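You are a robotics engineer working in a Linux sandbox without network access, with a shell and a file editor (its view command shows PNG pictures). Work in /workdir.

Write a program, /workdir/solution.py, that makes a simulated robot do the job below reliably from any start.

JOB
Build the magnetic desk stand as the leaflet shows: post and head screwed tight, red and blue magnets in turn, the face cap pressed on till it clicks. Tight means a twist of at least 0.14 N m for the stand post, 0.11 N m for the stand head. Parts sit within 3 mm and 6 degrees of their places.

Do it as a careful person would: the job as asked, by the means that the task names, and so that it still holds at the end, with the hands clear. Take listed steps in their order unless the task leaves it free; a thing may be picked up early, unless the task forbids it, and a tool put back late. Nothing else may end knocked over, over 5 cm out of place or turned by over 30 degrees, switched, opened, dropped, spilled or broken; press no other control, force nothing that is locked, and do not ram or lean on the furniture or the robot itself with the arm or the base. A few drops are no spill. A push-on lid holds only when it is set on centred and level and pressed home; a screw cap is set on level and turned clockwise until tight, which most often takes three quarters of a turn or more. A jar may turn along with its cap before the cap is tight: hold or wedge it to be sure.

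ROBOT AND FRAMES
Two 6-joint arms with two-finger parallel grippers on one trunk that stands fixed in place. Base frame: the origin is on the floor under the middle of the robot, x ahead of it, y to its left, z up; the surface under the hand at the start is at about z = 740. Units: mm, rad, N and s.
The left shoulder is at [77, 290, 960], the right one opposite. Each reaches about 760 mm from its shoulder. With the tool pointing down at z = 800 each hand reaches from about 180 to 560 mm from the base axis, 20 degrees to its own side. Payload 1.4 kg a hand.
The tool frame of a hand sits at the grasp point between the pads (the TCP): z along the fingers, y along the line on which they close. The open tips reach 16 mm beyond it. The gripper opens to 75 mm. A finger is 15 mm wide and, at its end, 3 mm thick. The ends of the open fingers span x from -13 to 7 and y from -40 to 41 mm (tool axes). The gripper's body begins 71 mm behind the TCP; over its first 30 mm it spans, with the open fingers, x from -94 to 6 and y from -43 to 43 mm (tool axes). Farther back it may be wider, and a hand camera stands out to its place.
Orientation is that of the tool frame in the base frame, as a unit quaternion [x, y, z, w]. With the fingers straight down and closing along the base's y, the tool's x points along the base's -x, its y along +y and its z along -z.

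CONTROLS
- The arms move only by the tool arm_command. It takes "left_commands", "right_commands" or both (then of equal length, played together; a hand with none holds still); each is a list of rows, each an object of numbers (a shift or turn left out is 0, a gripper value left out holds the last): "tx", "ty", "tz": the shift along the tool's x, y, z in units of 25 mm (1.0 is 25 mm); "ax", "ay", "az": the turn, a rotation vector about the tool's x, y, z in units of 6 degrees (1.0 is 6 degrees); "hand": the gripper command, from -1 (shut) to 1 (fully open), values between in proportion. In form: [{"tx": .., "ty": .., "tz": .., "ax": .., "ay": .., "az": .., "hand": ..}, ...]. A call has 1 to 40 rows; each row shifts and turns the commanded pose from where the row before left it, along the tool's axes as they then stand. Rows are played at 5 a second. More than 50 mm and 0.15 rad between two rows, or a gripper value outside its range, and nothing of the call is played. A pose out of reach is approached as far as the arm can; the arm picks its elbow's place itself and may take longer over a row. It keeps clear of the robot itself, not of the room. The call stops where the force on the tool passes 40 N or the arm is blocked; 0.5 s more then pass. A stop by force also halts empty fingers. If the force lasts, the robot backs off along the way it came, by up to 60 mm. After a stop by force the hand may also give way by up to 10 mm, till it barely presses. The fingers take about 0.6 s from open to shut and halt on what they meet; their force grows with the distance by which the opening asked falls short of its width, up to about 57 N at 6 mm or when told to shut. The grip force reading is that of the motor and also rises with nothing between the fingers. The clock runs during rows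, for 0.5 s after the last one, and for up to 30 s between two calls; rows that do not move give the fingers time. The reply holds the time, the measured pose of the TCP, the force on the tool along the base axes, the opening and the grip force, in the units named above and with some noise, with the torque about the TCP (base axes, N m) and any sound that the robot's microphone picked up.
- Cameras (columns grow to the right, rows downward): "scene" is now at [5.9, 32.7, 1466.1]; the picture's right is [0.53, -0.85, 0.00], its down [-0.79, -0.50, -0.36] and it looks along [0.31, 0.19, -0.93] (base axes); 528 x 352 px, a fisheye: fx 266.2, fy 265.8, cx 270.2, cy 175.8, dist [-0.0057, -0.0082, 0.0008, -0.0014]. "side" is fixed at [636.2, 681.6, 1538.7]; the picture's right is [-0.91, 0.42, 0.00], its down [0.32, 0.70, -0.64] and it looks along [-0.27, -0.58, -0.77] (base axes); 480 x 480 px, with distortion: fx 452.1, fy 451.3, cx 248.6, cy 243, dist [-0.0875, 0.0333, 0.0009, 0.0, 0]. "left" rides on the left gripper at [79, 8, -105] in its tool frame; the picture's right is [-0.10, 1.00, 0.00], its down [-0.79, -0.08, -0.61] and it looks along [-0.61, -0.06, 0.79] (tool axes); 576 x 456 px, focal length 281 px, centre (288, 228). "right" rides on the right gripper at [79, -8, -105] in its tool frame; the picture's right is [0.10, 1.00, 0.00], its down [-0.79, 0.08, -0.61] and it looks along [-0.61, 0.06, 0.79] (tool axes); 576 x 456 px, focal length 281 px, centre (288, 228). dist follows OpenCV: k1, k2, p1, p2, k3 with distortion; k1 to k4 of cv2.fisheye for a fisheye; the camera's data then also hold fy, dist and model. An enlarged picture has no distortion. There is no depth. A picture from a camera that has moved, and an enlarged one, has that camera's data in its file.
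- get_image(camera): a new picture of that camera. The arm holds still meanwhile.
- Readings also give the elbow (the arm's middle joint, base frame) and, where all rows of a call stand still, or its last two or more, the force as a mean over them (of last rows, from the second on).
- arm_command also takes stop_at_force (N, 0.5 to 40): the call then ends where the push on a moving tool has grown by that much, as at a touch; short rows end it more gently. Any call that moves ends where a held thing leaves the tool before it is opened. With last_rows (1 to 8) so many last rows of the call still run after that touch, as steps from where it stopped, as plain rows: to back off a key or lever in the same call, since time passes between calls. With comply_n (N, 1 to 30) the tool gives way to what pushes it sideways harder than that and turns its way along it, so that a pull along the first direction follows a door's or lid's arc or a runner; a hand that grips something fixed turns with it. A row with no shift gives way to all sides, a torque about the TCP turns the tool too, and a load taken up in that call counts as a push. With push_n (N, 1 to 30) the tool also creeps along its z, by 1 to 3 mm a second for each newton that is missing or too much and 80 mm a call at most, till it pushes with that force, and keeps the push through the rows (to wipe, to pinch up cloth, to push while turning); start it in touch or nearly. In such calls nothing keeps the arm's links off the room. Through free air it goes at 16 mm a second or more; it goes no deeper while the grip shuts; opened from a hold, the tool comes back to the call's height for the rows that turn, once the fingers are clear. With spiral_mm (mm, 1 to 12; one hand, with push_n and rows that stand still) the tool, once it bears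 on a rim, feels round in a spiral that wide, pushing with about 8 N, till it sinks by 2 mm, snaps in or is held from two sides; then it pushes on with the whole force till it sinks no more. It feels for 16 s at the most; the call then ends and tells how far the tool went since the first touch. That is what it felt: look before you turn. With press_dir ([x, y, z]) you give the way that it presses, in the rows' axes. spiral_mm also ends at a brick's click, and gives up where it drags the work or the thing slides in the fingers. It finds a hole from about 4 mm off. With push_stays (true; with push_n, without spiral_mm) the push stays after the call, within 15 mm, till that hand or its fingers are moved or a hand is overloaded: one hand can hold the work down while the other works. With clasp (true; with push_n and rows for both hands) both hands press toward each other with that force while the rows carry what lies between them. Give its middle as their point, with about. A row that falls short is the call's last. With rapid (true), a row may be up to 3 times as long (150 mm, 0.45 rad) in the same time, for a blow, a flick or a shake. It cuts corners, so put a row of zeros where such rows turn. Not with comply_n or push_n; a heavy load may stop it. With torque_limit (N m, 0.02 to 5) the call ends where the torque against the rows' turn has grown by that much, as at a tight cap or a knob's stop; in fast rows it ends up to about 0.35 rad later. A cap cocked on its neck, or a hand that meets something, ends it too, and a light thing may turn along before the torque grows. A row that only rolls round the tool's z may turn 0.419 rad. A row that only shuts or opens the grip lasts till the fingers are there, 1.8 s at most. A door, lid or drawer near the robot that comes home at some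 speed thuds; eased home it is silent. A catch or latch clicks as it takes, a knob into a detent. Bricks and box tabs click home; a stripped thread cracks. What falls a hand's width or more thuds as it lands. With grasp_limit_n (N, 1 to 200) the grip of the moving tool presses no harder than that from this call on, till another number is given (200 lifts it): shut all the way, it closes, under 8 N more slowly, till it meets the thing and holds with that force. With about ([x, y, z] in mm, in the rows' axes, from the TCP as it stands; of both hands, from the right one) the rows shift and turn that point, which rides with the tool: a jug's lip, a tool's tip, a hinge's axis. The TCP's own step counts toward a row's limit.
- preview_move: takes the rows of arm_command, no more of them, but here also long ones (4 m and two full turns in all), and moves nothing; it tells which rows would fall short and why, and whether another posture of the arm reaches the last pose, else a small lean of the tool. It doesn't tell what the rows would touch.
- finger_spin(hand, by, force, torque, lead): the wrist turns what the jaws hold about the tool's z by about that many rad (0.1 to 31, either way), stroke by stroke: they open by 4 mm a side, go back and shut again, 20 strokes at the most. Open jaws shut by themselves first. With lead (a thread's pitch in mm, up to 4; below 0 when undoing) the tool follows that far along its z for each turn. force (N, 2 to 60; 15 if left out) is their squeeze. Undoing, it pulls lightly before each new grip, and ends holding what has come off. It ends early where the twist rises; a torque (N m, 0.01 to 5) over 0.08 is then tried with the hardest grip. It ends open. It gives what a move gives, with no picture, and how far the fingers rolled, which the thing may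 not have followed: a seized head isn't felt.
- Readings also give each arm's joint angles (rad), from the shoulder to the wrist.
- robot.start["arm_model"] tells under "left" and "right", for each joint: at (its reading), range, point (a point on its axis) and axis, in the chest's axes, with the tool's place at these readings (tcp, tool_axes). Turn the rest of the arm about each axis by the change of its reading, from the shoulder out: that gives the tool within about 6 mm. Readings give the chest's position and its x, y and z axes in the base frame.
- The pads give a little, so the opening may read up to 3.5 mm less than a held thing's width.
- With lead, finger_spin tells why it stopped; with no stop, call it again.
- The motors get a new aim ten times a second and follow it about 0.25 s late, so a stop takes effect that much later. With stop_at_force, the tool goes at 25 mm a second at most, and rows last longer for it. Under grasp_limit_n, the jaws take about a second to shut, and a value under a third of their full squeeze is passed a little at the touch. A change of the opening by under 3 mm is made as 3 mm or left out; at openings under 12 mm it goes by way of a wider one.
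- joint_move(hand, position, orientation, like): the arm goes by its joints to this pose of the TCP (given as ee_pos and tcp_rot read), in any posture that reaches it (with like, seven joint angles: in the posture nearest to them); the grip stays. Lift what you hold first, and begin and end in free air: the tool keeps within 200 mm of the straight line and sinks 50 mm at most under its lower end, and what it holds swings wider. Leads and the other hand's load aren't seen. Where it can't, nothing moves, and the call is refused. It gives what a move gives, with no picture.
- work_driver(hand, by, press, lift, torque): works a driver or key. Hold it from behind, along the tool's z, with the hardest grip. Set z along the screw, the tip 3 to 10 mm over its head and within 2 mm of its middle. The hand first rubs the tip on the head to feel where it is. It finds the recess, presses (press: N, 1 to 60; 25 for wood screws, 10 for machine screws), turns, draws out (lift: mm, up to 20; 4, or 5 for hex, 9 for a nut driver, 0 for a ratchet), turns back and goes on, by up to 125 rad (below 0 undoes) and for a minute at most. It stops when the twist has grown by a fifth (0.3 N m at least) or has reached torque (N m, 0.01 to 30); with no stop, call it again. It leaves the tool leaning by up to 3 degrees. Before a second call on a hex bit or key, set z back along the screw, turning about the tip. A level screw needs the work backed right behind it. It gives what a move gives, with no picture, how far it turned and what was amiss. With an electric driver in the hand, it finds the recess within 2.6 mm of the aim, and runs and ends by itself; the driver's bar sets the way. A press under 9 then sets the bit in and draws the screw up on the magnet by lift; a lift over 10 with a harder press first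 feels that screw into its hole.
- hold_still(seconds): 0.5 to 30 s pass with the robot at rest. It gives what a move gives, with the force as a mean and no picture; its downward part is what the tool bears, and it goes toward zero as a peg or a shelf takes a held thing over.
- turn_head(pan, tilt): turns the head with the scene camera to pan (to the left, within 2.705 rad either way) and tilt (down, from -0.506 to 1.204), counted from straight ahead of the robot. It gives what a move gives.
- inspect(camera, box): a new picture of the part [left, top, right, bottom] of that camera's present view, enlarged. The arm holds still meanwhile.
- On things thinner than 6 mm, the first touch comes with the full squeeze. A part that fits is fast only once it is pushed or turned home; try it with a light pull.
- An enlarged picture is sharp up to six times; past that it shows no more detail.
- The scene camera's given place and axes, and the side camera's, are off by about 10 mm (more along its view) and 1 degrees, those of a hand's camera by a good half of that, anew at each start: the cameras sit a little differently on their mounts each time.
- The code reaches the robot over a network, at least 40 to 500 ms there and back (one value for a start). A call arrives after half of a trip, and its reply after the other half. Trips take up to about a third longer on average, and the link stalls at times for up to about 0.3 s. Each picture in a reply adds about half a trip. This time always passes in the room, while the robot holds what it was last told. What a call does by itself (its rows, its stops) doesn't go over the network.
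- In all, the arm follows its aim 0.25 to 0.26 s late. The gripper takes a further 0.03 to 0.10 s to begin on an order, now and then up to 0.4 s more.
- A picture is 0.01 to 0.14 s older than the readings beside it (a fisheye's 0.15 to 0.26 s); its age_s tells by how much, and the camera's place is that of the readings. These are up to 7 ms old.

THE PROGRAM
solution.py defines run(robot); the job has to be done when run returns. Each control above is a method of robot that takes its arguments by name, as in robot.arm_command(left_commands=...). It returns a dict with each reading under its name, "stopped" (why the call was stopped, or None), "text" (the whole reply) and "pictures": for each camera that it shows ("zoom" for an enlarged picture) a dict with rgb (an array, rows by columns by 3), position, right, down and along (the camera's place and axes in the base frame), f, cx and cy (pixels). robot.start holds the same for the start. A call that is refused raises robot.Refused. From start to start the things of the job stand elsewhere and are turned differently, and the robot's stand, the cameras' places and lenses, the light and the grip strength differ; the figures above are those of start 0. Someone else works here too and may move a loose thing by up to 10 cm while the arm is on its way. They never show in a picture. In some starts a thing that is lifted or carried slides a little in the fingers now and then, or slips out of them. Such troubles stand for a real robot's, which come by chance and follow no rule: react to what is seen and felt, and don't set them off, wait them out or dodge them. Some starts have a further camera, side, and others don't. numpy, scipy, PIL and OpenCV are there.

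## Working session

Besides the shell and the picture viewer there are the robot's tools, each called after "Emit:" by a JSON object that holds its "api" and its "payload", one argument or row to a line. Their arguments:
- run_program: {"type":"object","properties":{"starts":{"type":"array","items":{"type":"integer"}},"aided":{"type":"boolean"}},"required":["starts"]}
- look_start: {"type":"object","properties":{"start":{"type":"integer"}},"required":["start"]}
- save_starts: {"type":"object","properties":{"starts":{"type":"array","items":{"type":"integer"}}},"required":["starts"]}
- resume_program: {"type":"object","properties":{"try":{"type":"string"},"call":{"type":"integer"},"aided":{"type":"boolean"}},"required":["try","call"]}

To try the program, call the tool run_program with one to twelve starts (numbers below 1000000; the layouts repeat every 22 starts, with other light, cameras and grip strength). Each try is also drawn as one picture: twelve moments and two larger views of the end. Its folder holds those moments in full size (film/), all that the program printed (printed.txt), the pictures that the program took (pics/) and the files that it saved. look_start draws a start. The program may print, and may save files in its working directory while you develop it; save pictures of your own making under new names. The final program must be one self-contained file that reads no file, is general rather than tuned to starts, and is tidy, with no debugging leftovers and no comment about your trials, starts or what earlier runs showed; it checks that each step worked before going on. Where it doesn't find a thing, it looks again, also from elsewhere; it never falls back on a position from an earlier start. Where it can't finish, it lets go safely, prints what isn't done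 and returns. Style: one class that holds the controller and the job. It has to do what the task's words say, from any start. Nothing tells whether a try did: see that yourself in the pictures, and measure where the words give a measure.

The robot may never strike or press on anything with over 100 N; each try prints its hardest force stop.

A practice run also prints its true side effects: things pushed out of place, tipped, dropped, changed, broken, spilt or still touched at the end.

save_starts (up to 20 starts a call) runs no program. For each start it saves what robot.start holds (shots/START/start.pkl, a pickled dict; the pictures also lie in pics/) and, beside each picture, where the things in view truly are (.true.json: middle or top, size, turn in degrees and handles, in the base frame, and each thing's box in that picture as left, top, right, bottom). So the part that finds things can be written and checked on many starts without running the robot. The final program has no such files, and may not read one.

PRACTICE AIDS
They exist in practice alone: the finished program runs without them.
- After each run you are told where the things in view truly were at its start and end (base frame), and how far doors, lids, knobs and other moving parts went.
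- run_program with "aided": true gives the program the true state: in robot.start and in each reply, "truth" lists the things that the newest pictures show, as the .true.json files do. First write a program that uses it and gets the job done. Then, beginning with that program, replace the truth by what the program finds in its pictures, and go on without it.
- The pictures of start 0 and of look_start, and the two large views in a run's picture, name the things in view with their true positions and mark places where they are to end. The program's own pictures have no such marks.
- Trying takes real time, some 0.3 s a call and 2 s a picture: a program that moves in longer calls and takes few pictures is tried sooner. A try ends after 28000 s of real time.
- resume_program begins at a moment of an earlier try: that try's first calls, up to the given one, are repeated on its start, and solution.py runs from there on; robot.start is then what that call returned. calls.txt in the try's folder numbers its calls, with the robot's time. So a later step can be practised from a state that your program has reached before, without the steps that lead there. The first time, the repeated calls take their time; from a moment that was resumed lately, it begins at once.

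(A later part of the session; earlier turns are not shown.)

```bash
cd /workdir && cat src/30_ctrl.py
```

```text
class DeskStandJob:
    def __init__(self, robot):
        self.robot = robot
        self.now = robot.start
        self.aim = {hand: self.angles(hand) for hand in SIDE}
        self.lag = {hand: DEAD_BAND.copy() for hand in SIDE}
        self.doubt = {hand: AIM_DOUBT.copy() for hand in SIDE}
        self.kick = {hand: np.array([KICK, KICK]) for hand in SIDE}
        self.errors = {hand: np.zeros(len(ARM_SPREAD)) for hand in SIDE}
        self.sightings = {hand: [] for hand in SIDE}
        self.lens = {hand: inverse(self.read_pose(hand)) @ self.given_pose(robot.start["pictures"][hand])
                     for hand in SIDE}
        self.optics = {name: (p["f"], np.array(p["rgb"].shape[1::-1], float)) for name, p in robot.start["pictures"].items()}
        self.out = set(SIDE)        # the hands that are not parked
        self.held = None            # the part in a hand; its "grasp" is its pose in the tool frame
        self.parts = []             # each with its "kind", its "pose" and whether it is "built" in
        self.foot = None
        self.pallet = None
        self.leaflet = None
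        self.bench = []             # the solids of the table, the pallet and the leaflet

    # ------------------------------------------------------------ readings

    def read_pose(self, hand):
        return frame(self.now[hand + "_ee_pos"], Rotation.from_quat(self.now[hand + "_tcp_rot"]).as_matrix())

    @staticmethod
    def given_pose(picture):
        u, _, v = np.linalg.svd(np.array([picture["right"], picture["down"], picture["along"]], float).T)
        return frame(picture["position"], u @ v)

    def angles(self, hand):
        """The joint angles, made finer with the tool's pose, since all readings are rounded."""
        q, s = self.now[hand + "_joint angles"], SIDE[hand]
        a = np.array([-s * q[0], q[1], q[3], q[4], s * (q[5] - math.pi / 2), -s * q[6]])
        T, read = forward(hand, a), self.read_pose(hand)
        weight = np.r_[[1 / 0.08] * 3, [1 / 0.001] * 3]
        J = jacobian(hand, a) * weight[:, None]
        miss = np.r_[read[:3, 3] - T[:3, 3], rot_log(read[:3, :3] @ T[:3, :3].T)] * weight
        return a + np.linalg.solve(J.T @ J + np.eye(6) / 0.0006 ** 2, J.T @ miss)

    def tool(self, hand, a=None):
        return true_pose(hand, self.angles(hand) if a is None else a, self.errors[hand])

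    def opening(self, hand):
        return self.now[hand + "_gripper_width"]

    # ------------------------------------------------------------ joint angles for a pose

    def solve(self, hand, T):
        """The angles to be read when the tool truly stands at T. They may lie beyond the joints' ranges."""
        x = self.errors[hand]
        bare = T @ inverse(nudged(np.eye(4), x[14:20]))
        a = backward(hand, turned(shifted(bare, -x[:3]), rot_exp((-x[3], -x[4], 0)), arm_base(hand)))
        return a - x[5:11] - sag(a - x[5:11], x)

    def within_reach(self, hand, a, margin):
        return bool(np.all(a > JOINT_LOW + margin) and np.all(a < JOINT_HIGH - margin))

    def above(self, hand, T, point, height):
        """Angles that hold a point of the tool above where T has it, with the elbow already as at T."""
        a = np.clip(self.solve(hand, T), JOINT_LOW, JOINT_HIGH)
        return self.solve_with(hand, shifted(T, height * UP), point, ELBOW_STILL, a)

    def solve_with(self, hand, T, point, free, a=None, slide=False):
        """Angles near a that put a point of the tool where T has it, and the rest near T, by the free joints.

        With slide, the shoulder is to do the last part of the way later."""
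        a = self.angles(hand) if a is None else a.copy()
        start = a.copy()
        moving = free | (SHOULDER & slide)
        weight = np.r_[10, 10, 10, 150, 150, 150]
        for _ in range(4):
            now = self.tool(hand, a)
            here = apply(now, point)
            miss = np.r_[apply(T, point) - here, rot_log(T[:3, :3] @ now[:3, :3].T)]
            J = jacobian(hand, a + self.errors[hand][5:11], here)[:, moving]
            a[moving] += np.linalg.lstsq(J * weight[:, None], miss * weight, rcond=None)[0]
        return np.clip(np.where(free, a, start), JOINT_LOW, JOINT_HIGH)

    # ------------------------------------------------------------ moving

    def play(self, hand, aims, width=None, rest=0, **options):
        """Lead the motors through a list of joint aims, one row each unless a step is too long."""
        rows, last = [], self.aim[hand]
        for aim in aims:
            for n in itertools.count(1):
                poses = [forward(hand, last + (aim - last) * k / n) for k in range(n + 1)]
                steps = np.array([offset(A, B) for A, B in zip(poses, poses[1:])])
                if np.linalg.norm(steps[:, :3], axis=1).max() < 45 and np.linalg.norm(steps[:, 3:], axis=1).max() < 0.14:
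                    break
            rows += [dict(zip(("tx", "ty", "tz", "ax", "ay", "az"), map(float, np.r_[s[:3] / 25, s[3:] / (6 * DEG)])))
                     for s in steps]
            last = aim
        rows += [{"tx": 0.0} for _ in range(rest)]
        if width is not None:
            rows[0]["hand"] = float(np.clip(width / 37.55 - 1, -1, 1))
        self.aim[hand] = last
        for first in range(0, len(rows), 40):
            self.now = self.robot.arm_command(**{hand + "_commands": rows[first:first + 40]}, **options)
            if self.now["stopped"]:
                self.aim[hand] = self.angles(hand)
                self.doubt[hand] = 4 * AIM_DOUBT
                raise Trouble("the arm was stopped: " + self.now["stopped"])

    def steer(self, hand, goal, free=ALL_JOINTS, pace=30.0, width=None, touching=False):
        """Take the free joints to goal. Friction keeps each behind its aim, so aim ahead by that lag."""
        start = self.angles(hand)
        step = np.where(free & (np.abs(goal - start) > 0.2 * DEAD_BAND), goal - start, 0)
        rows = math.ceil(max(np.abs(step * (450, 450, 400, 300, 250, 250)).max() / pace, 1))
        path, still = np.linspace(start, start + step, rows + 1), self.slack(hand)
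        self.play(hand, [np.where(step == 0, still, self.lead(hand, a, np.sign(step))) for a in path], width, rest=3)
        moved = self.angles(hand) - start
        if not touching and np.abs(moved).max() > 2 * DEG:
            self.note_lag(hand, np.sign(step) * (moved * np.sign(step) > 2 * DEG))

    def lead(self, hand, a, way):
        """The aim at which the joints, moving that way, come to angles a."""
        return a + way * self.lag[hand] * burden(a) - DROOP

    def note_lag(self, hand, way):
        """The motors' aim cannot be read. Correct it and the joints' lags by where a free move has ended."""
        a, moved, doubt = self.angles(hand), way != 0, self.doubt[hand] + AIM_DOUBT / 500
        rates = np.linalg.inv(jacobian(hand, self.aim[hand], np.array([400.0, 0, 850])))
        H = np.c_[rates, -np.diag(way * burden(a))][moved]
        expected = H @ doubt @ H.T + np.diag(SCATTER[moved] ** 2)
        limit = 2 * np.sqrt(np.diag(expected))
        gain = doubt @ H.T @ np.linalg.inv(expected)
        change = gain @ np.clip((self.lead(hand, a, way) - self.aim[hand])[moved], -limit, limit)
        self.aim[hand] = self.aim[hand] + rates @ change[:6]
        self.lag[hand] += change[6:]
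        self.doubt[hand] = doubt - gain @ H @ doubt

    def slack(self, hand):
        """The aims at which the joints stay where they are and push nothing."""
        return np.r_[self.aim[hand][0], (self.angles(hand) - DROOP)[1:]]

    def trim(self, hand, T, point, within=0.3, rise=None):
        """Line a point of the tool up with T by short pulses, which move a sticking joint less than a steady pull.

        The height is set to within rise mm; without rise the point is put on the shoulder's arc through its goal."""
        free = WRIST_JOINTS | (SHOULDER & (rise is not None))
        enough = np.array([1, (rise or 1) / 450, 1, within / 240, within / 170, 0.6 * DEG])
        for _ in range(12):
            start = self.angles(hand)
            step = self.solve_with(hand, T, point, free) - start
            if abs(step[1]) < enough[1]:
                step = self.solve_with(hand, shifted(T, self.height_over(hand, T, point) * UP * free[1]), point,
                                       WRIST_JOINTS, slide=True) - start
            way = np.sign(step) * (np.abs(step) > enough)
            if not way.any():
                return True
            want = np.minimum(np.abs(step), np.where(SHOULDER, 0.5, 1) * DEG)
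            rest, side = self.slack(hand), ((way > 0).astype(int), np.arange(6))
            self.play(hand, [rest + way * burden(start) * (self.kick[hand][side] + want / KICK_GAIN), rest], rest=2)
            short = np.abs(way) * want - way * (self.angles(hand) - start)
            self.kick[hand][side] = np.clip(self.kick[hand][side] + 0.45 * short / KICK_GAIN, 0.4 * KICK, 2 * KICK)
        return False

    def height_over(self, hand, T, point):
        return (apply(self.tool(hand), point) - apply(T, point))[2]

    def glide(self, hand, T, point, pace=8.0, touching=False):
        """A short move up or down with the elbow kept still."""
        self.steer(hand, self.solve_with(hand, T, point, ELBOW_STILL), ELBOW_STILL, pace, touching=touching)

    def sink(self, hand, depth):
        """Lower the tool by the shoulder alone, so that the other joints stay as they were trimmed."""
        a = self.angles(hand)
        self.steer(hand, a - SHOULDER * depth / jacobian(hand, a)[2, 1], SHOULDER, 3, touching=True)

    def set_jaws(self, hand, width, squeeze=200):
        self.play(hand, [self.slack(hand)], width, rest=6 if width == 0 else 3, grasp_limit_n=squeeze)

    # ------------------------------------------------------------ room to move

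    def obstacles(self, but=()):
        solids = list(self.bench)
        for part in self.parts:
            if part is not self.held and not any(part is p for p in but):
                solids += placed(SHAPES[part["kind"]]["solids"], part["pose"])
        return solids

    def travel(self, hand, goal, width=None):
        """Go to far joint angles, over whatever is in the way and no higher."""
        for other in self.out - {hand}:
            self.park(other)
        self.out.add(hand)
        load = moved_balls(self.held["grasp"], part_balls(self.held["kind"])) if self.held else np.zeros((0, 4))
        solids, start, widest = self.obstacles(), self.angles(hand), max(width or 0, self.opening(hand))

        def room(a):
            return clearance(moved_balls(self.tool(hand, a), np.r_[arm_balls(hand, a, widest), load]), solids)

        def raised(a, z):
            for _ in range(4):
                turn = (z - self.tool(hand, a)[2, 3]) / 400
                a = np.clip(a + max(turn, 0) * np.array([0, -1, 0, 1, 0, 0]), JOINT_LOW, JOINT_HIGH)
            return a

        level = max(self.tool(hand, a)[2, 3] for a in (start, goal))
        for z in level + np.arange(0, 300, 15):
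            up, over = raised(start, z), raised(goal, z)
            n = int(np.abs(over - up).max() / 0.04) + 2
            if all(room(a) > 15 for a in np.linspace(up, over, n)):
                break
        pace = 25 if self.held else 40
        for a, b in ((start, up), (up, over), (over, goal)):
            if np.abs(b - a).max() > 0.3 * DEG:
                self.steer(hand, b, pace=pace, width=width if b is not up else None)

    def park(self, hand):
        others, self.out = self.out - {hand}, {hand}
        self.travel(hand, backward(hand, frame((208, 476 * SIDE[hand], 980), tool_axes(SIDE[hand] * 50 * DEG, 0))))
        self.out = others

    # ------------------------------------------------------------ cameras

    def zoom(self, camera, box):
        return self.robot.inspect(camera=camera, box=[int(round(b)) for b in box])["pictures"]["zoom"]

    def look(self, hand, points, margin):
        """An enlarged view of some points, with margin mm around them, through the hand's camera."""
        f, size = self.optics[hand]
        camera = {"pose": self.tool(hand) @ self.lens[hand], "f": f, "centre": size / 2}
        px = project(camera, points)
        pad = margin * f / np.linalg.norm(np.mean(points, 0) - camera["pose"][:3, 3])
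        low, high = np.clip(px.min(0) - pad, 0, size), np.clip(px.max(0) + pad, 0, size)
        half = size / 2 * np.clip(((high - low) / size).max(), 1 / 6, 1)
        middle = np.clip((low + high) / 2, half, size - half)
        view = make_view(self.zoom(hand, np.r_[middle - half, middle + half]), self.tool(hand) @ self.lens[hand])
        view["hand"], view["angles"] = hand, self.angles(hand)
        return view

    def screened(self, view, *but):
        """The view, knowing what hides what: the fingers and all parts but those named."""
        view["screens"] = []
        if "hand" in view:
            tool = self.tool(view["hand"])
            view["screens"] += placed(finger_solids(self.opening(view["hand"])), tool)
        for part in self.parts:
            if not any(part is p for p in but):
                pose = tool @ part["grasp"] if part is self.held else part["pose"]
                view["screens"] += placed(SHAPES[part["kind"]]["solids"], pose)
        return view

    # ------------------------------------------------------------ calibration

    def learn(self, view, seen, info, known, doubt):
        """Correct the arm's errors with a part that was seen at one pose and is known to be at another."""
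        hand = view["hand"]
        weight = loosened(info, np.linalg.inv(spread(*doubt)))
        in_tool = inverse(self.tool(hand, view["angles"])) @ seen
        self.sightings[hand].append((view["angles"], in_tool, known, np.linalg.cholesky(weight).T))

        def misses(y):
            out = [W @ offset(known, true_pose(hand, a, y * ARM_SPREAD) @ rel) for a, rel, known, W in self.sightings[hand]]
            return np.concatenate([m / (1 + m @ m / 20) ** 0.25 for m in out] + [y])

        self.errors[hand] = ARM_SPREAD * least_squares(misses, self.errors[hand] / ARM_SPREAD, method="lm", ftol=1e-3).x
        view["pose"] = self.tool(hand) @ self.lens[hand]
        return self.tool(hand) @ in_tool

    def stance(self, hand, point, distance, swing, pitch):
        """Angles at which the hand's camera looks at a point from that far, or None."""
        yaw = heading(point - arm_base(hand)) + swing
        for more in np.arange(0, 30, 5) * DEG:
            camera = frame(R=tool_axes(yaw, pitch + more)) @ self.lens[hand]
            T = frame(point - camera[:3, 3] - distance * camera[:3, 2], tool_axes(yaw, pitch + more))
            for _ in range(12):
                balls = moved_balls(T, arm_balls(hand, self.solve(hand, T), 60))
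                if clearance(balls, self.obstacles()) > (25 if self.sightings[hand] else 50):
                    break
                T = shifted(T, 10 * UP)
            if self.within_reach(hand, self.solve(hand, T), 0.15):
                return self.solve(hand, T)
        return None

    def free_spots(self, hand, radius):
        """Places on the mat with the room around each, those handy for the hand first."""
        spots = apply(self.pallet, lattice((PALLET[0] - radius - 8, PALLET[1] - radius - 8, 0), 20))
        apart = [np.linalg.norm((spots[:, None] - part_points(p["kind"], p["pose"]))[..., :2], axis=2).min(1)
                 for p in self.parts if p is not self.held]
        apart.append(np.hypot(*(spots - self.foot["pose"][:3, 3])[:, :2].T) - 50)
        apart += [np.hypot(*(spots - apply(self.pallet, peg))[:, :2].T) - 5 for peg in PEGS]
        room = np.min(apart, 0) - radius
        reach = np.hypot(*(spots - arm_base(hand))[:, :2].T)
        order = np.argsort(np.abs(reach - 400) / 10 - np.minimum(room, 45))
        return [spots[i] for i in order if room[i] > 15]

    def find_fingers(self, hand):
        """Find where the camera sits on its gripper, from the fingertips seen against the mat."""
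        for spot in self.free_spots(hand, 40)[::5][:5]:
            a = self.stance(hand, spot, 230, 0, 0)
            if a is None:
                continue
            self.travel(hand, a, width=56)
            self.set_jaws(hand, 56)
            tool, shape = self.tool(hand), finger_shape(self.opening(hand))
            view = self.look(hand, apply(tool, np.vstack(shape["lines"])), 12)
            T, _, share = find_shape(view, shape, [tool], 16, spread(6, 6, 6, 0.6, 0.6, 0.6), deep=12)
            if share > 0.8:
                self.lens[hand] = inverse(T) @ view["pose"]
                return
        raise Trouble("the %s camera does not show its fingertips" % hand)

    def calibrate(self, hand):
        """Learn how the arm's true pose differs from its readings, by looking at the foot from several sides."""
        if self.sightings[hand]:
            return
        self.find_fingers(hand)
        self.sight_stand(hand)

    def sight_stand(self, hand):
        foot, known = self.foot, self.foot["pose"]
        points = part_points("foot", known)
        for distance, swing, pitch, doubt in ((270, 0, 5, 60), (220, 0, 15, 15), (210, 35, 25, 15), (210, -35, 25, 15),
                                              (330, 15, -5, 10), (180, 0, 32, 8), (190, -10, 0, 8), (200, -75, 10, 10), (200, 75, 10, 10)):
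            a = self.stance(hand, known[:3, 3] + 15 * UP, distance, swing * DEG, pitch * DEG)
            if a is None:
                continue
            self.travel(hand, a, width=75)
            doubt = doubt if self.sightings[hand] else 60
            view = self.screened(self.look(hand, points, doubt), foot)
            seen, info, share = find_shape(view, SHAPES["foot"], [known], doubt, spread(doubt, doubt, doubt, 5, 5, 5),
                                           deep=doubt / 3)
            if share > 0.4:
                self.learn(view, seen, info, known, SIGHTING)
        if len(self.sightings[hand]) < 4:
            self.sightings[hand] = []
            raise Trouble("the %s camera does not show the foot" % hand)
```

```bash
cd /workdir && cat src/25_find.py src/40_survey.py
```

```text
# ---------------------------------------------------------------- finding things in a wide view

def resting(kind, R):
    """The pose of a part turned by R that lies on the plane z = 0 with its middle over the origin."""
    points = part_balls(kind)[:, :3]
    x, y, _ = R @ (0, 0, points[:, 2].max() / 2)
    return frame((-x, -y, -(points @ R.T)[:, 2].min()), R)


@functools.lru_cache(maxsize=None)
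def rests(kind):
    """The poses in which a part may lie: the upright ones, and those on its side or askew."""
    def around(count, degrees, tilt=0.0, spin=0):
        return [resting(kind, rot_z(k * degrees / count * DEG) @ rot_y(tilt * DEG) @ rot_z(spin * DEG))
                for k in range(count)]

    upright = around(*{"foot": (12, 180), "ballast": (18, 180), "head": (4, 60)}.get(kind, (1, 0)))
    if kind == "head":
        return upright, around(12, 360, 36.5) + around(12, 360, 36.5, 30) + around(6, 360, 16) + around(6, 360, 16, 30)
    askew = {"foot": (0, 0), "ballast": (18, 180, 90), "post": (48, 360, 90), "cover": (8, 360, 14), "cap": (8, 360, 16)}
    return upright, around(*askew.get(kind, (9, 180, 90)))


def middle_of(kind, T):
    return apply(T, (0, 0, part_balls(kind)[:, 2].max() / 2))


def colour_mask(view, colour):
    low, high, least = COLOURS[colour]
    a, b = view["lab"][..., 1], view["lab"][..., 2]
    hue = np.degrees(np.arctan2(b, a))
    return (((hue - low) % 360 < high - low) & (np.hypot(a, b) > least)).astype(np.uint8)


def silhouette(view, points):
    mask = np.zeros(view["lab"].shape[:2], np.uint8)
    return cv2.fillConvexPoly(mask, cv2.convexHull(project(view, points).clip(-1e4, 1e4).astype(np.int32)), 1)


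def blurred(mask, sigma):
    return cv2.GaussianBlur(mask.astype(np.float32), (0, 0), sigma)


def patches(mask, pixel):
    """Where a colour covers more than a few small parts could."""
    return grown((blurred(mask, 22 / pixel) > 0.22).astype(np.uint8), 14 / pixel)


def colour_spots(mask, radius):
    """The middles of round patches of about that radius (px), the fullest first."""
    fill = blurred(mask, 0.6 * radius)
    spots = []
    while fill.max() > 0.35 and len(spots) < 12:
        spots.append(cv2.minMaxLoc(fill)[3])
        cv2.circle(fill, spots[-1], int(1.75 * radius), 0, -1)
    return spots


def mat_outline(view):
    """The green mat's pose, roughly, from its patch of colour."""
    _, labels, stats, _ = cv2.connectedComponentsWithStats(colour_mask(view, "mat"))
    if len(stats) < 2:
        raise Trouble("the pallet is not seen")
    mask = labels == 1 + np.argmax(stats[1:, cv2.CC_STAT_AREA])
    rim = cv2.convexHull(np.argwhere(mask)[:, ::-1])[:, 0]
    middle, size, degrees = cv2.minAreaRect(on_level(view, rim, MAT)[:, :2].astype(np.float32))
    if np.abs(np.sort(size) / 2 / PALLET - 1).max() > 0.2:
        raise Trouble("the pallet is not seen")
    return frame((*middle, MAT), rot_z(wrap((degrees + 90 * (size[0] > size[1])) * DEG, math.pi))), mask


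def unbent(picture, pose):
    """A fisheye picture as a plain view."""
    height, width = picture["rgb"].shape[:2]
    lens = np.array([[picture["f"], 0, picture["cx"]], [0, picture.get("fy", picture["f"]), picture["cy"]], [0, 0, 1]])
    plain = np.array([[picture["f"], 0, width], [0, picture["f"], height], [0, 0, 1]])
    grid = cv2.fisheye.initUndistortRectifyMap(lens, np.array(picture["dist"], float), np.eye(3), plain,
                                               (2 * width, 2 * height), cv2.CV_32FC1)
    rgb = cv2.remap(picture["rgb"], *grid, cv2.INTER_LINEAR)
    return make_view({"rgb": rgb, "f": picture["f"], "cx": width, "cy": height}, pose), np.dstack(grid)


def stitched(pictures, pose, points):
    """Enlarged pictures from one standpoint, joined into one view that shows the points."""
    f = 1.15 * np.linalg.norm(points.mean(0) - pose[:3, 3])
    px = project({"pose": pose, "f": f, "centre": np.zeros(2)}, points)
    centre, size = -px.min(0), tuple(np.ptp(px, axis=0).astype(int))
    total, weight = 0, 1e-6
    for picture in pictures:
        scale = f / picture["f"]
        shift = centre - 0.5 - scale * (np.array([picture["cx"], picture["cy"]]) - 0.5)
        warp = np.c_[scale * np.eye(2), shift]
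        inside = np.pad(np.ones(np.subtract(picture["rgb"].shape[:2], 4), np.uint8), 2)
        share = cv2.warpAffine(cv2.distanceTransform(inside, cv2.DIST_C, 3), warp, size)[..., None] ** 2
        total = total + share * cv2.warpAffine(picture["rgb"], warp, size, flags=cv2.INTER_CUBIC)
        weight = weight + share
    return make_view({"rgb": (total / weight).round().astype(np.uint8), "f": f, "cx": centre[0], "cy": centre[1]}, pose)

    # ------------------------------------------------------------ taking stock

    def level_under(self, points):
        """The height of what lies under each point: the table, the mat or the stand."""
        points = np.asarray(points, float)
        on_pallet = np.all(np.abs(apply(inverse(self.pallet), points)[..., :2]) < PALLET, axis=-1)
        level = np.where(on_pallet, MAT, TABLE)
        for part in self.parts:
            if part["built"] and part["kind"] in DECKS:
                radius, height = DECKS[part["kind"]]
                over = np.linalg.norm((points - part["pose"][:3, 3])[..., :2], axis=-1) < radius
                level = np.where(over & (points[..., 2] > part["pose"][2, 3]), part["pose"][2, 3] + height, level)
        return level

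    def overview(self):
        """A sharp view of the pallet and the table around it through the head's camera."""
        for hand in sorted(self.out):
            self.park(hand)
        self.robot.turn_head(pan=0.0, tilt=1.0)
        self.now = self.robot.hold_still(seconds=0.5)
        whole = self.robot.get_image(camera="scene")["pictures"]["scene"]
        rough, source = unbent(whole, self.given_pose(whole))
        pallet, _ = mat_outline(rough)
        pictures = []
        for y in (-310, 0, 310):
            px = project(rough, apply(pallet, corners((-215, y - 175, -12), (280, y + 175, -12))))
            px = cv2.remap(source, px[None].astype(np.float32), None, cv2.INTER_LINEAR, borderMode=cv2.BORDER_REPLICATE)[0]
            pictures.append(self.zoom("scene", np.r_[px.min(0).clip(0), np.minimum(px.max(0), self.optics["scene"][1])]))
        view = stitched(pictures, self.given_pose(pictures[0]), apply(pallet, corners((-215, -480, -12), (280, 480, -12))))

        pallet, mask = mat_outline(view)
        patch = {**view, "lab": 50 * blurred(np.dstack([mask] * 3), 1.0)}
        seen, _, share = fit_shape(patch, MAT_SHAPE, pallet, (pallet, spread(30, 30, 30, 3, 3, 3)), (20, 12, 8, 5, 3, 2))
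        if share < 0.5:
            raise Trouble("the pallet is not seen")
        if self.pallet is None:
            self.pallet = frame((*pallet[:2, 3], MAT), rot_z(heading(seen[:3, 0])))
        view["pose"] = self.pallet @ inverse(seen) @ view["pose"]
        return view

    def find_bench(self, view):
        poses = [self.pallet @ frame((215, 30, -12), rot_z(a * DEG)) for a in np.arange(-16, 17, 1.0)]
        fits = [fit_shape(view, LEAFLET, shifted(T, shift), (shifted(T, shift), spread(9, 9, 1, 0.5, 3, 2)))
                for T, shift in scan_shape(view, LEAFLET, poses, lattice((60, 170, 0), 4), 3, 5)]
        leaflet, _, share = max(fits, key=lambda fit: fit[2])
        boxes = (((-210, -900, -300), (700, 900, -12)), ((-PALLET[0], -PALLET[1], -12), (*PALLET, 0)))
        self.bench = [hull(apply(self.pallet, corners(*box))) for box in boxes]
        self.bench += [prism(4, MAT, MAT + 11, *apply(self.pallet, peg)[:2]) for peg in PEGS]
        self.leaflet = apply(leaflet if share > 0.4 else poses[16], LEAFLET_BULK)
        self.bench.append(hull(self.leaflet))

    def by_colour(self, view, kind, pixel, ignored):
        """Fits of a coloured part at each patch of its colour."""
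        fits = []
        for px in colour_spots(colour_mask(view, kind) & (1 - ignored), part_balls(kind)[:, 0].max() / pixel)[:6]:
            ray = view["pose"][:3, 3] + np.outer(np.arange(0, 1400, 1.0), sight(view, px))
            point = ray[np.argmax(ray[:, 2] < self.level_under(ray) + 6)] - 6 * UP
            poses = [shifted(T, point) for T in sum(rests(kind), [])]
            fits.append(find_shape(view, SHAPES[kind], poses, 3, spread(4, 4, 1, 2, 2, 20), slack=1))
        return fits

    def by_edges(self, view, kind, poses, pixel, ignored):
        """Fits of a part where the edges of some of its poses match best, anywhere on or around the pallet."""
        shape, maps = SHAPES[kind], edge_maps(view, 2) * (1 - ignored)
        places = apply(self.pallet, lattice((250, 470, 0), 3 * pixel) + (35, 0, 40))
        places[:, 2] = self.level_under(places)
        px = project(view, places + 10 * UP).astype(int)
        shown = (px >= 0).all(1) & (px < ignored.shape[::-1]).all(1)
        side = int(70 / pixel)
        busy = np.sort([cv2.blur(m, (side, side)) for m in maps[::2]], 0)[3]
        places = places[shown][busy[px[shown, 1], px[shown, 0]] > 0.035]
        cells, guesses = np.round(places[:, :2] / 110) @ (1, 100), []
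        for cell in np.unique(cells):
            middle = places[cells == cell].mean(0)
            guesses += best_shifts(view, maps, shape, [shifted(T, middle) for T in poses],
                                   places[cells == cell] - middle, 20 / pixel, 2)
        poses = [shifted(T, shift) for _, T, shift in sorted(guesses, key=lambda g: -g[0])[:12 * STOCK[kind]]]
        return [fit_shape(view, shape, T, (T, spread(6, 6, 4, 6, 6, 15)), (7, 5, 4, 3, 2, 2)) for T in poses]

    def spot(self, view, kind, count, pixel, ignored):
        """Up to count poses at which a wide view shows a part of this kind, outside the ignored pixels."""
        def best(fits, least):
            found = []
            for T, _, share in sorted(fits, key=lambda fit: -fit[2]):
                apart = [np.linalg.norm(middle_of(kind, T) - middle_of(kind, P)) for P in found]
                apart += [np.linalg.norm(middle_of(kind, T) - middle_of(kind, p["pose"])) / 2 for p in self.built(kind)]
                if share > least and min(apart, default=99) > 9:
                    found.append(T)
            return found[:count]

        if kind in COLOURS:
            return best(self.by_colour(view, kind, pixel, ignored), 0.3)
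        upright, askew = rests(kind)
        fits = self.by_edges(view, kind, upright, pixel, ignored)
        if len(best(fits, CLEAR_SHARE[kind])) < count:
            fits += self.by_edges(view, kind, askew, pixel, ignored)
        return best(fits, 0.75 * CLEAR_SHARE[kind])

    def take_stock(self, view):
        """Note where the loose parts lie that a wide view shows. Those it does not show keep their last places."""
        pixel = np.linalg.norm(on_level(view, np.array(view["lab"].shape[1::-1]) / 2, MAT) - view["pose"][:3, 3]) / view["f"]
        gaudy = np.max([colour_mask(view, colour) for colour in ("red", "blue", "ring")], 0)
        blank = (view["lab"][..., 0] < 0.5).astype(np.uint8)
        ignored = silhouette(view, self.leaflet) | patches(gaudy, pixel) | grown(blank, 4)
        for part in self.parts:
            if part["built"] and part["kind"] in COLOURS:
                ignored |= grown(silhouette(view, part_points(part["kind"], part["pose"])), 4 / pixel)
        self.screened(view, *self.loose())
        for kind, count in STOCK.items():
            count -= len(self.built(kind))
            poses = self.spot(view, kind, count, pixel, ignored) if count else []
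            unseen = [p["pose"] for p in self.loose(kind)
                      if all(np.linalg.norm(middle_of(kind, p["pose"]) - middle_of(kind, T)) > 25 for T in poses)]
            self.parts = [p for p in self.parts if p["built"] or p["kind"] != kind]
            self.parts += [{"kind": kind, "pose": T, "built": False}
                           for T in ([self.settled(view, kind, T) for T in poses] + unseen)[:count]]
            for T in poses if kind in ("foot", "cover", "head", "cap") else ():
                ignored |= silhouette(view, part_points(kind, T))

    def loose(self, kind=None):
        return [p for p in self.parts if not p["built"] and kind in (None, p["kind"])]

    def built(self, kind=None):
        return [p for p in self.parts if p["built"] and kind in (None, p["kind"])]

    def settled(self, view, kind, T):
        """A pose that was seen, made level if it nearly is, and moved along the line of sight till the part rests."""
        ray = middle_of(kind, T) - view["pose"][:3, 3]
        for axis in range(3 if kind == "ballast" else 1):
            if abs(T[2, 2 - axis]) > math.cos(7 * DEG):
                T = turned(T, rot_between(T[:3, 2 - axis] * np.sign(T[2, 2 - axis]), UP), middle_of(kind, T))
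        if kind != "ballast" and abs(T[2, 2]) < math.sin(12 * DEG):
            T = turned(T, rot_between(T[:3, 2], T[:3, 2] * (1, 1, 0)), middle_of(kind, T))
        points = part_points(kind, T)
        inward = 5 * unit((middle_of(kind, T) - points) * (1, 1, 0))
        gap = (points[:, 2] - self.level_under(points + inward + 4 * UP)).min()
        return shifted(T, -ray * gap / ray[2]) if abs(gap) < 14 else T

    def survey(self):
        """Find the stand and the loose parts with the head's camera."""
        view = self.overview()
        if self.foot:
            self.see_stand(view, self.foot, 110)
        else:
            self.find_bench(view)
        self.take_stock(view)
        if not self.foot:
            if not self.loose("foot"):
                raise Trouble("the foot is not seen")
            self.foot = self.loose("foot")[0]
            self.foot["built"] = True

    def search(self, kind):
        """Look for a part that the head's camera does not show, through the hands' cameras."""
        for x, y in ((130, 0), (130, -220), (130, 220), (-80, 0), (-80, -250), (-80, 250), (130, -400), (130, 400)):
            place = apply(self.pallet, (x, y, 0))
            for hand in sorted(SIDE, key=lambda h: np.linalg.norm(place - arm_base(h))):
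                a = self.stance(hand, place, 340, 0, 0)
                if a is not None:
                    self.travel(hand, a, width=75)
                    self.take_stock(self.look(hand, place[None], 170))
                    if self.loose(kind):
                        return
        raise Trouble("no %s is found" % kind)
```

```bash
cd /workdir && cat src/50_pick.py
```

```text
    # ------------------------------------------------------------ choosing a grip

    def awkwardness(self, hand, T, width, solids):
        """How tight the room is around the tool at T and above it, and how strained the arm."""
        a = self.solve(hand, T)
        if not self.within_reach(hand, a, 0.12):
            return math.inf
        balls = moved_balls(T, arm_balls(hand, a, width))
        room = gaps(np.vstack([balls + (0, 0, lift, 0) for lift in (0, 12, 30, 60, 110)]), solids)
        if room.min() < -0.5:
            return math.inf
        strain = np.maximum(np.r_[0.85 - a[2], a[2] - 2.45, np.abs(a[3:]) - (1.25, 0.9, 1.5)], 0)
        return float(np.sum(np.maximum(7 - room, 0) ** 2) / 4 + 100 * strain @ strain + 2 * (a[4] ** 2 + a[5] ** 2))

    def best_turn(self, hand, kind, pose, pitch, width, solids, lean=0.0):
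        """The least awkward of the grips around a part at pose: its cost and its yaw.

        With lean, the part is tipped by that much about the line on which the fingers close."""
        yaws = np.arange(0, 360, 180 if kind == "ballast" else 10) * DEG
        grips = [tipped(kind, pose, yaw, lean) @ grip_pose(kind, yaw, pitch) for yaw in yaws]
        return min((self.awkwardness(hand, T, width, solids), yaw) for T, yaw in zip(grips, yaws))

    def plan(self, part, seat, leans=(0,), hands=SIDE):
        """The best way to take a part and set it at seat."""
        kind, grip = part["kind"], GRIPS[part["kind"]]
        there = self.obstacles([part])
        best = Way(math.inf, part)
        for degrees, hand, pose in itertools.product(sorted(range(-60, 66, 5), key=lambda d: abs(d - 10)), hands,
                                                     namings(kind, part["pose"])):
            pitch, cost = degrees * DEG, ((degrees - 10) / 9) ** 2 + (hand not in self.out)
            if cost < best.cost:
                here = there + placed(SHAPES[kind]["solids"], pose)
                more, yaw = self.best_turn(hand, kind, pose, pitch, grip.width + 2 * grip.play, here)
                cost += more
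            for lean in np.sign(pitch) * np.radians(leans) if cost < best.cost else ():
                more, final = self.best_turn(hand, kind, seat, pitch, grip.width + 4, there, lean)
                if cost + more + 40 * lean ** 2 < best.cost:
                    best = Way(cost + more + 40 * lean ** 2, part, pose, hand, pitch, yaw, final, lean)
        return best

    # ------------------------------------------------------------ picking up and setting down

    def see_part(self, hand, part, doubt, others=()):
        """Measure a loose part's pose through the hand's camera; it may also lie in one of the other poses."""
        kind, shape, old = part["kind"], SHAPES[part["kind"]], part["pose"]
        view = self.screened(self.look(hand, part_points(kind, old), doubt + 4), part)
        fits = [find_shape(view, shape, poses, doubt, spread(doubt, doubt, 4, 5, 5, 10)) for poses in ([old], others) if poses]
        seen, info, share = max(fits, key=lambda fit: fit[2] + 0.05 * (fit is fits[0]))
        if share < 0.4:
            self.parts = [p for p in self.parts if p is not part]
            raise Trouble("the %s is not where it was" % kind)
        rest = self.settled(view, kind, seen)
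        if abs(rest[2, 2]) > 0.9999 and 0 < abs(rest[2, 3] - seen[2, 3]) < 7:
            seen = self.learn(view, seen, info, rest, (50, 50, 0.5, 0.6, 0.6, 90))
            rest = self.settled(view, kind, seen)
            rest = fit_shape(self.screened(view, part), shape, seen, (rest, spread(9, 9, 0.6, 0.3, 0.3, 9)), (4, 3, 2))[0]
        elif abs(rest[2, 3] - seen[2, 3]) < 7:
            rest = shifted(rest, (seen[:3, 3] - rest[:3, 3]) / 2)
        else:
            rest = seen
        part["pose"] = like(kind, rest, old)

    def approach(self, way):
        """Hover over a part and look at it; tells whether it lies so that the planned grip still fits."""
        part, hand = way.part, way.hand
        kind, grip = part["kind"], GRIPS[part["kind"]]
        part["pose"] = way.pose
        held = grip_pose(kind, way.yaw, way.pitch)
        self.travel(hand, self.above(hand, way.pose @ held, TIPS, self.rise_over(way)), max(grip.width + 2 * grip.play, 40))
        under = middle_of(kind, way.pose) * (1, 1, 0) + UP * part_points(kind, way.pose)[:, 2].min()
        self.see_part(hand, part, 14, [shifted(T, under) for T in sum(rests(kind), [])] if kind in COLOURS else ())
        return (np.linalg.norm(offset(way.pose, part["pose"])[3:]) < 12 * DEG and
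                self.awkwardness(hand, part["pose"] @ held, grip.width + 2 * grip.play, self.obstacles()) < math.inf)

    @staticmethod
    def rise_over(way):
        """How far over its grip the tool has to be for the fingertips to be well clear of the part."""
        kind, pose = way.part["kind"], way.part["pose"]
        return part_points(kind, pose)[:, 2].max() - apply(pose @ grip_pose(kind, way.yaw, way.pitch), TIPS)[2] + 20

    def pick(self, way):
        part, hand = way.part, way.hand
        kind, grip = part["kind"], GRIPS[part["kind"]]

        def goal(lift=0.0):
            return shifted(part["pose"] @ grip_pose(kind, way.yaw, way.pitch), lift * UP)

        over = self.rise_over(way) - 10
        self.steer(hand, self.above(hand, goal(), TIPS, over), pace=10, width=grip.width + 2 * grip.play)
        self.trim(hand, goal(over), TIPS, 1.2, 4.0)
        self.glide(hand, goal(2), TIPS)
        self.see_part(hand, part, 4)
        self.trim(hand, goal(), TIPS, 0.7, 1.0)
        self.set_jaws(hand, 0, grip.squeeze)
        if not -4.5 < self.opening(hand) - grip.width < 1.5:
            raise Trouble("the fingers did not close on the %s" % kind)
        grasp = inverse(self.tool(hand)) @ part["pose"]
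        middle = apply(grasp, (0, 0, grip.height + 4))
        across = grasp[:3, 1] * np.sign(grasp[1, 1]) if kind == "ballast" else np.cross(grasp[:3, 2], np.cross((0, 1, 0), grasp[:3, 2]))
        part["grasp"] = shifted(turned(grasp, rot_between(across, (0, 1, 0)), middle), (0, -middle[1], 0))
        self.held = part
        on_stand = np.linalg.norm((part["pose"] - self.foot["pose"])[:2, 3]) < 30
        self.glide(hand, shifted(self.tool(hand), (60 if on_stand else 25) * UP), TIPS)

    def let_go(self, hand, play, rise):
        part = self.held
        part["pose"] = self.tool(hand) @ part["grasp"]
        self.play(hand, [self.slack(hand)], rest=1)
        self.set_jaws(hand, GRIPS[part["kind"]].width + 2 * play)
        self.held = None
        self.glide(hand, shifted(self.tool(hand), rise * UP), TIPS)

    def set_down(self, hand, pose):
        """Stand the held part on the mat at pose and let it go."""
        part = self.held
        T = pose @ inverse(part["grasp"])
        self.travel(hand, self.above(hand, T, TIPS, 22))
        self.glide(hand, shifted(T, -5 * UP), TIPS, 4, touching=True)
        self.let_go(hand, 6, part_balls(part["kind"])[:, 2].max() + 15)
        part["pose"] = frame((*part["pose"][:2, 3], MAT), rot_z(heading(part["pose"][:3, 0])))

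    def relay(self, part, seat):
        """Stand a part up where a hand can take it on to its seat."""
        kind = part["kind"]
        radius = part_balls(kind)[:, :2].max() + 8
        for hand in sorted(SIDE, key=lambda h: np.linalg.norm(seat[:3, 3] - arm_base(h))):
            for spot in self.free_spots(hand, radius)[::9][:8]:
                way = self.plan(part, frame(spot), LEANS.get(kind, (0,)))
                if way.cost < math.inf and self.plan({**part, "pose": frame(spot)}, seat).cost < AWKWARD:
                    if self.approach(way):
                        self.pick(way)
                        self.set_down(way.hand, tipped(kind, frame(spot), way.final, way.lean) @ frame(R=rot_z(way.final - way.yaw)))
                    return True
        return False

    def fetch(self, step):
        """Take up a part for a step. Returns the hand, the part's guide, and its seat on that guide."""
        for _ in range(5):
            if not self.loose(step.kind):
                self.search(step.kind)
            guide, seat = self.seat_for(step)
            way = Way(math.inf, None)
            for part in sorted(self.loose(step.kind), key=lambda p: np.linalg.norm(p["pose"][:3, 3] - guide["pose"][:3, 3])):
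                if way.cost > 6:
                    way = min(self.plan(part, guide["pose"] @ seat), way, key=lambda w: w.cost)
            if way.cost > AWKWARD and self.relay(way.part, guide["pose"] @ seat):
                continue
            if way.cost == math.inf:
                break
            if self.approach(way):
                self.pick(way)
                return way.hand, guide, seat @ frame(R=rot_z(way.final - way.yaw))
        raise Trouble("the %s cannot be taken" % step.kind)

    # ------------------------------------------------------------ putting in

    def see_stand(self, view, guide, doubt, but=None):
        """Measure a built-in part's pose. The stand is loose on the mat, so all of it is taken to have moved along."""
        old, shown = guide["pose"], [p for p in self.built() if p is not but]
        stand = joined([(SHAPES[p["kind"]], inverse(old) @ p["pose"]) for p in shown])
        firm = spread(doubt / 2, doubt / 2, 0.8, 0.3, 0.3, 3)
        pose, _, share = find_shape(self.screened(view, *shown), stand, [old], doubt, firm)
        if share < (0.7 if guide["kind"] == "head" else 0.45):
            turns = [pose @ frame(R=rot_z(a * DEG)) for a in range(-25, 31, 5)]
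            other, _, more = find_shape(view, stand, turns, doubt + 8, firm)
            pose, share = (other, more) if more > share + 0.08 else (pose, share)
        if share < 0.35:
            raise Trouble("the stand is not seen")
        move = frame((*pose[:2, 3], old[2, 3]), rot_z(offset(old, pose)[5]) @ old[:3, :3]) @ inverse(old)
        for part in self.built():
            part["pose"] = move @ part["pose"]
        return fit_shape(self.screened(view, guide), SHAPES[guide["kind"]], pose,
                         (pose, spread(0.5, 0.5, 0.5, 0.2, 0.2, 1)), (3, 2))[0]

    def watch(self, hand, guide, seat, doubt):
        """Look at the held part and at the part it goes onto. Returns the seat, given on that part, as it is seen."""
        part = self.held
        shape, held = SHAPES[part["kind"]], self.tool(hand) @ part["grasp"]
        points = np.r_[part_points(part["kind"], held), part_points(guide["kind"], guide["pose"])]
        view = self.screened(self.look(hand, points[np.abs(points[:, 2] - held[2, 3]) < 70], 4), part)
        turn = np.kron(np.eye(2), part["grasp"][:3, :3])
        seen, _, share = find_shape(view, shape, [held], doubt, turn.T @ spread(1.0, 0.3, 0.7, 0.7, 2, 0.7) @ turn)
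        slid, _, more = find_shape(view, shape, [held], 8, turn.T @ spread(4, 0.3, 4, 1, 8, 1) @ turn, deep=6)
        if max(share, more) < 0.35:
            raise Trouble("the %s is not seen in the hand" % part["kind"])
        part["grasp"] = inverse(self.tool(hand)) @ (slid if more > share + 0.08 else seen)
        return self.see_stand(view, guide, doubt + 5) @ seat

    def insert(self, hand, step, guide, seat):
        """Lower the held part into or onto its guide, till it is in by more than a chamfer."""
        part = self.held
        at = guide["pose"] @ seat

        def goal(height, aside=0.0):
            away = unit((at[:3, 3] - (self.tool(hand) @ self.lens[hand])[:3, 3]) * (1, 1, 0))
            return shifted(at @ frame((0, 0, height)) @ inverse(part["grasp"]), aside * away)

        def tip():
            return part["grasp"][:3, 3]

        self.travel(hand, self.above(hand, goal(step.entry), tip(), step.clear + 14 - step.entry))
        at = self.watch(hand, guide, seat, 6)
        stood = guide["pose"][:3, 3]
        for aside in (0, 0, 1, -1, 2, -2):      # the camera judges distance least well
            self.glide(hand, goal(step.hover), tip())
            self.trim(hand, goal(step.entry), tip(), 0.6)
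            at = self.watch(hand, guide, seat, 2)
            self.trim(hand, goal(step.entry - 0.5, aside), tip(), 0.25)
            self.sink(hand, self.height_over(hand, goal(step.entry - 9), tip()))
            at = self.watch(hand, guide, seat, 2)
            if self.height_over(hand, goal(step.entry), tip()) < -min(2.3, step.entry - 1.5):
                return at
            self.glide(hand, shifted(self.tool(hand), 22 * UP), TIPS)
            if np.linalg.norm(guide["pose"][:3, 3] - stood) > 8:
                break
        raise Trouble("the %s does not go in" % part["kind"])

    def seat_for(self, step):
        count = len(self.built(step.kind))
        x, y = 0, 0
        if step.kind == "ballast":
            x = (23, -23)[count]
        elif step.kind in ("red", "blue"):
            x, y = POCKETS[2 * count + (step.kind == "blue")]
        return self.built(step.guide)[0], frame((x, y, step.height))

    def sits(self, hand, part, guide, seat, within=2.0):
        """Tell whether a part that was let go has come to lie in its seat."""
        kind, shape = part["kind"], SHAPES[part["kind"]]
        part["pose"] = guide["pose"] @ seat
        points = np.r_[part_points(kind, part["pose"]), part_points(guide["kind"], guide["pose"])]
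        view = self.look(hand, points[np.abs(points[:, 2] - part["pose"][2, 3]) < 70], 6)
        at = self.see_stand(view, guide, 7, part) @ seat
        poses = [at @ frame((0, 0, rise)) for rise in (0, 3, 6, 9)]
        fits = [fit_shape(self.screened(view, part), shape, T, (T, spread(1, 1, 1.5, 2, 2, 5)), (7, 5, 3, 2)) for T in poses]
        seen, _, share = max(fits, key=lambda fit: fit[2] + 0.04 * (fit is fits[0]))
        part["pose"] = guide["pose"] @ seat @ inverse(at) @ seen
        miss, ray = seen[:3, 3] - at[:3, 3], unit(at[:3, 3] - view["pose"][:3, 3])
        return share > 0.4 and np.linalg.norm(miss - 0.7 * ray * (miss @ ray)) < within and tilt_of(inverse(at) @ seen) < 5 * DEG

    def confirm(self, hand, part, guide, seat, within=2.0):
        """Make sure that a part is in its seat; if it does not seem so, look again from other sides."""
        for swing in (None, 35, -35):
            a = swing and self.stance(hand, (guide["pose"] @ seat)[:3, 3], 170, swing * DEG, 15 * DEG)
            if a is not None:
                self.travel(hand, a, 60)
            if self.sits(hand, part, guide, seat, within):
                return
        raise Trouble("the %s does not sit right" % part["kind"])

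    def place(self, step):
        hand, guide, seat = self.fetch(step)
        part = self.held
        at = self.insert(hand, step, guide, seat)
        self.glide(hand, at @ frame((0, 0, -3)) @ inverse(part["grasp"]), part["grasp"][:3, 3], 4, touching=True)
        self.let_go(hand, 4, 25)
        self.confirm(hand, part, guide, seat, 2 if step.kind in COLOURS else 2.6)
        part["built"] = True
```

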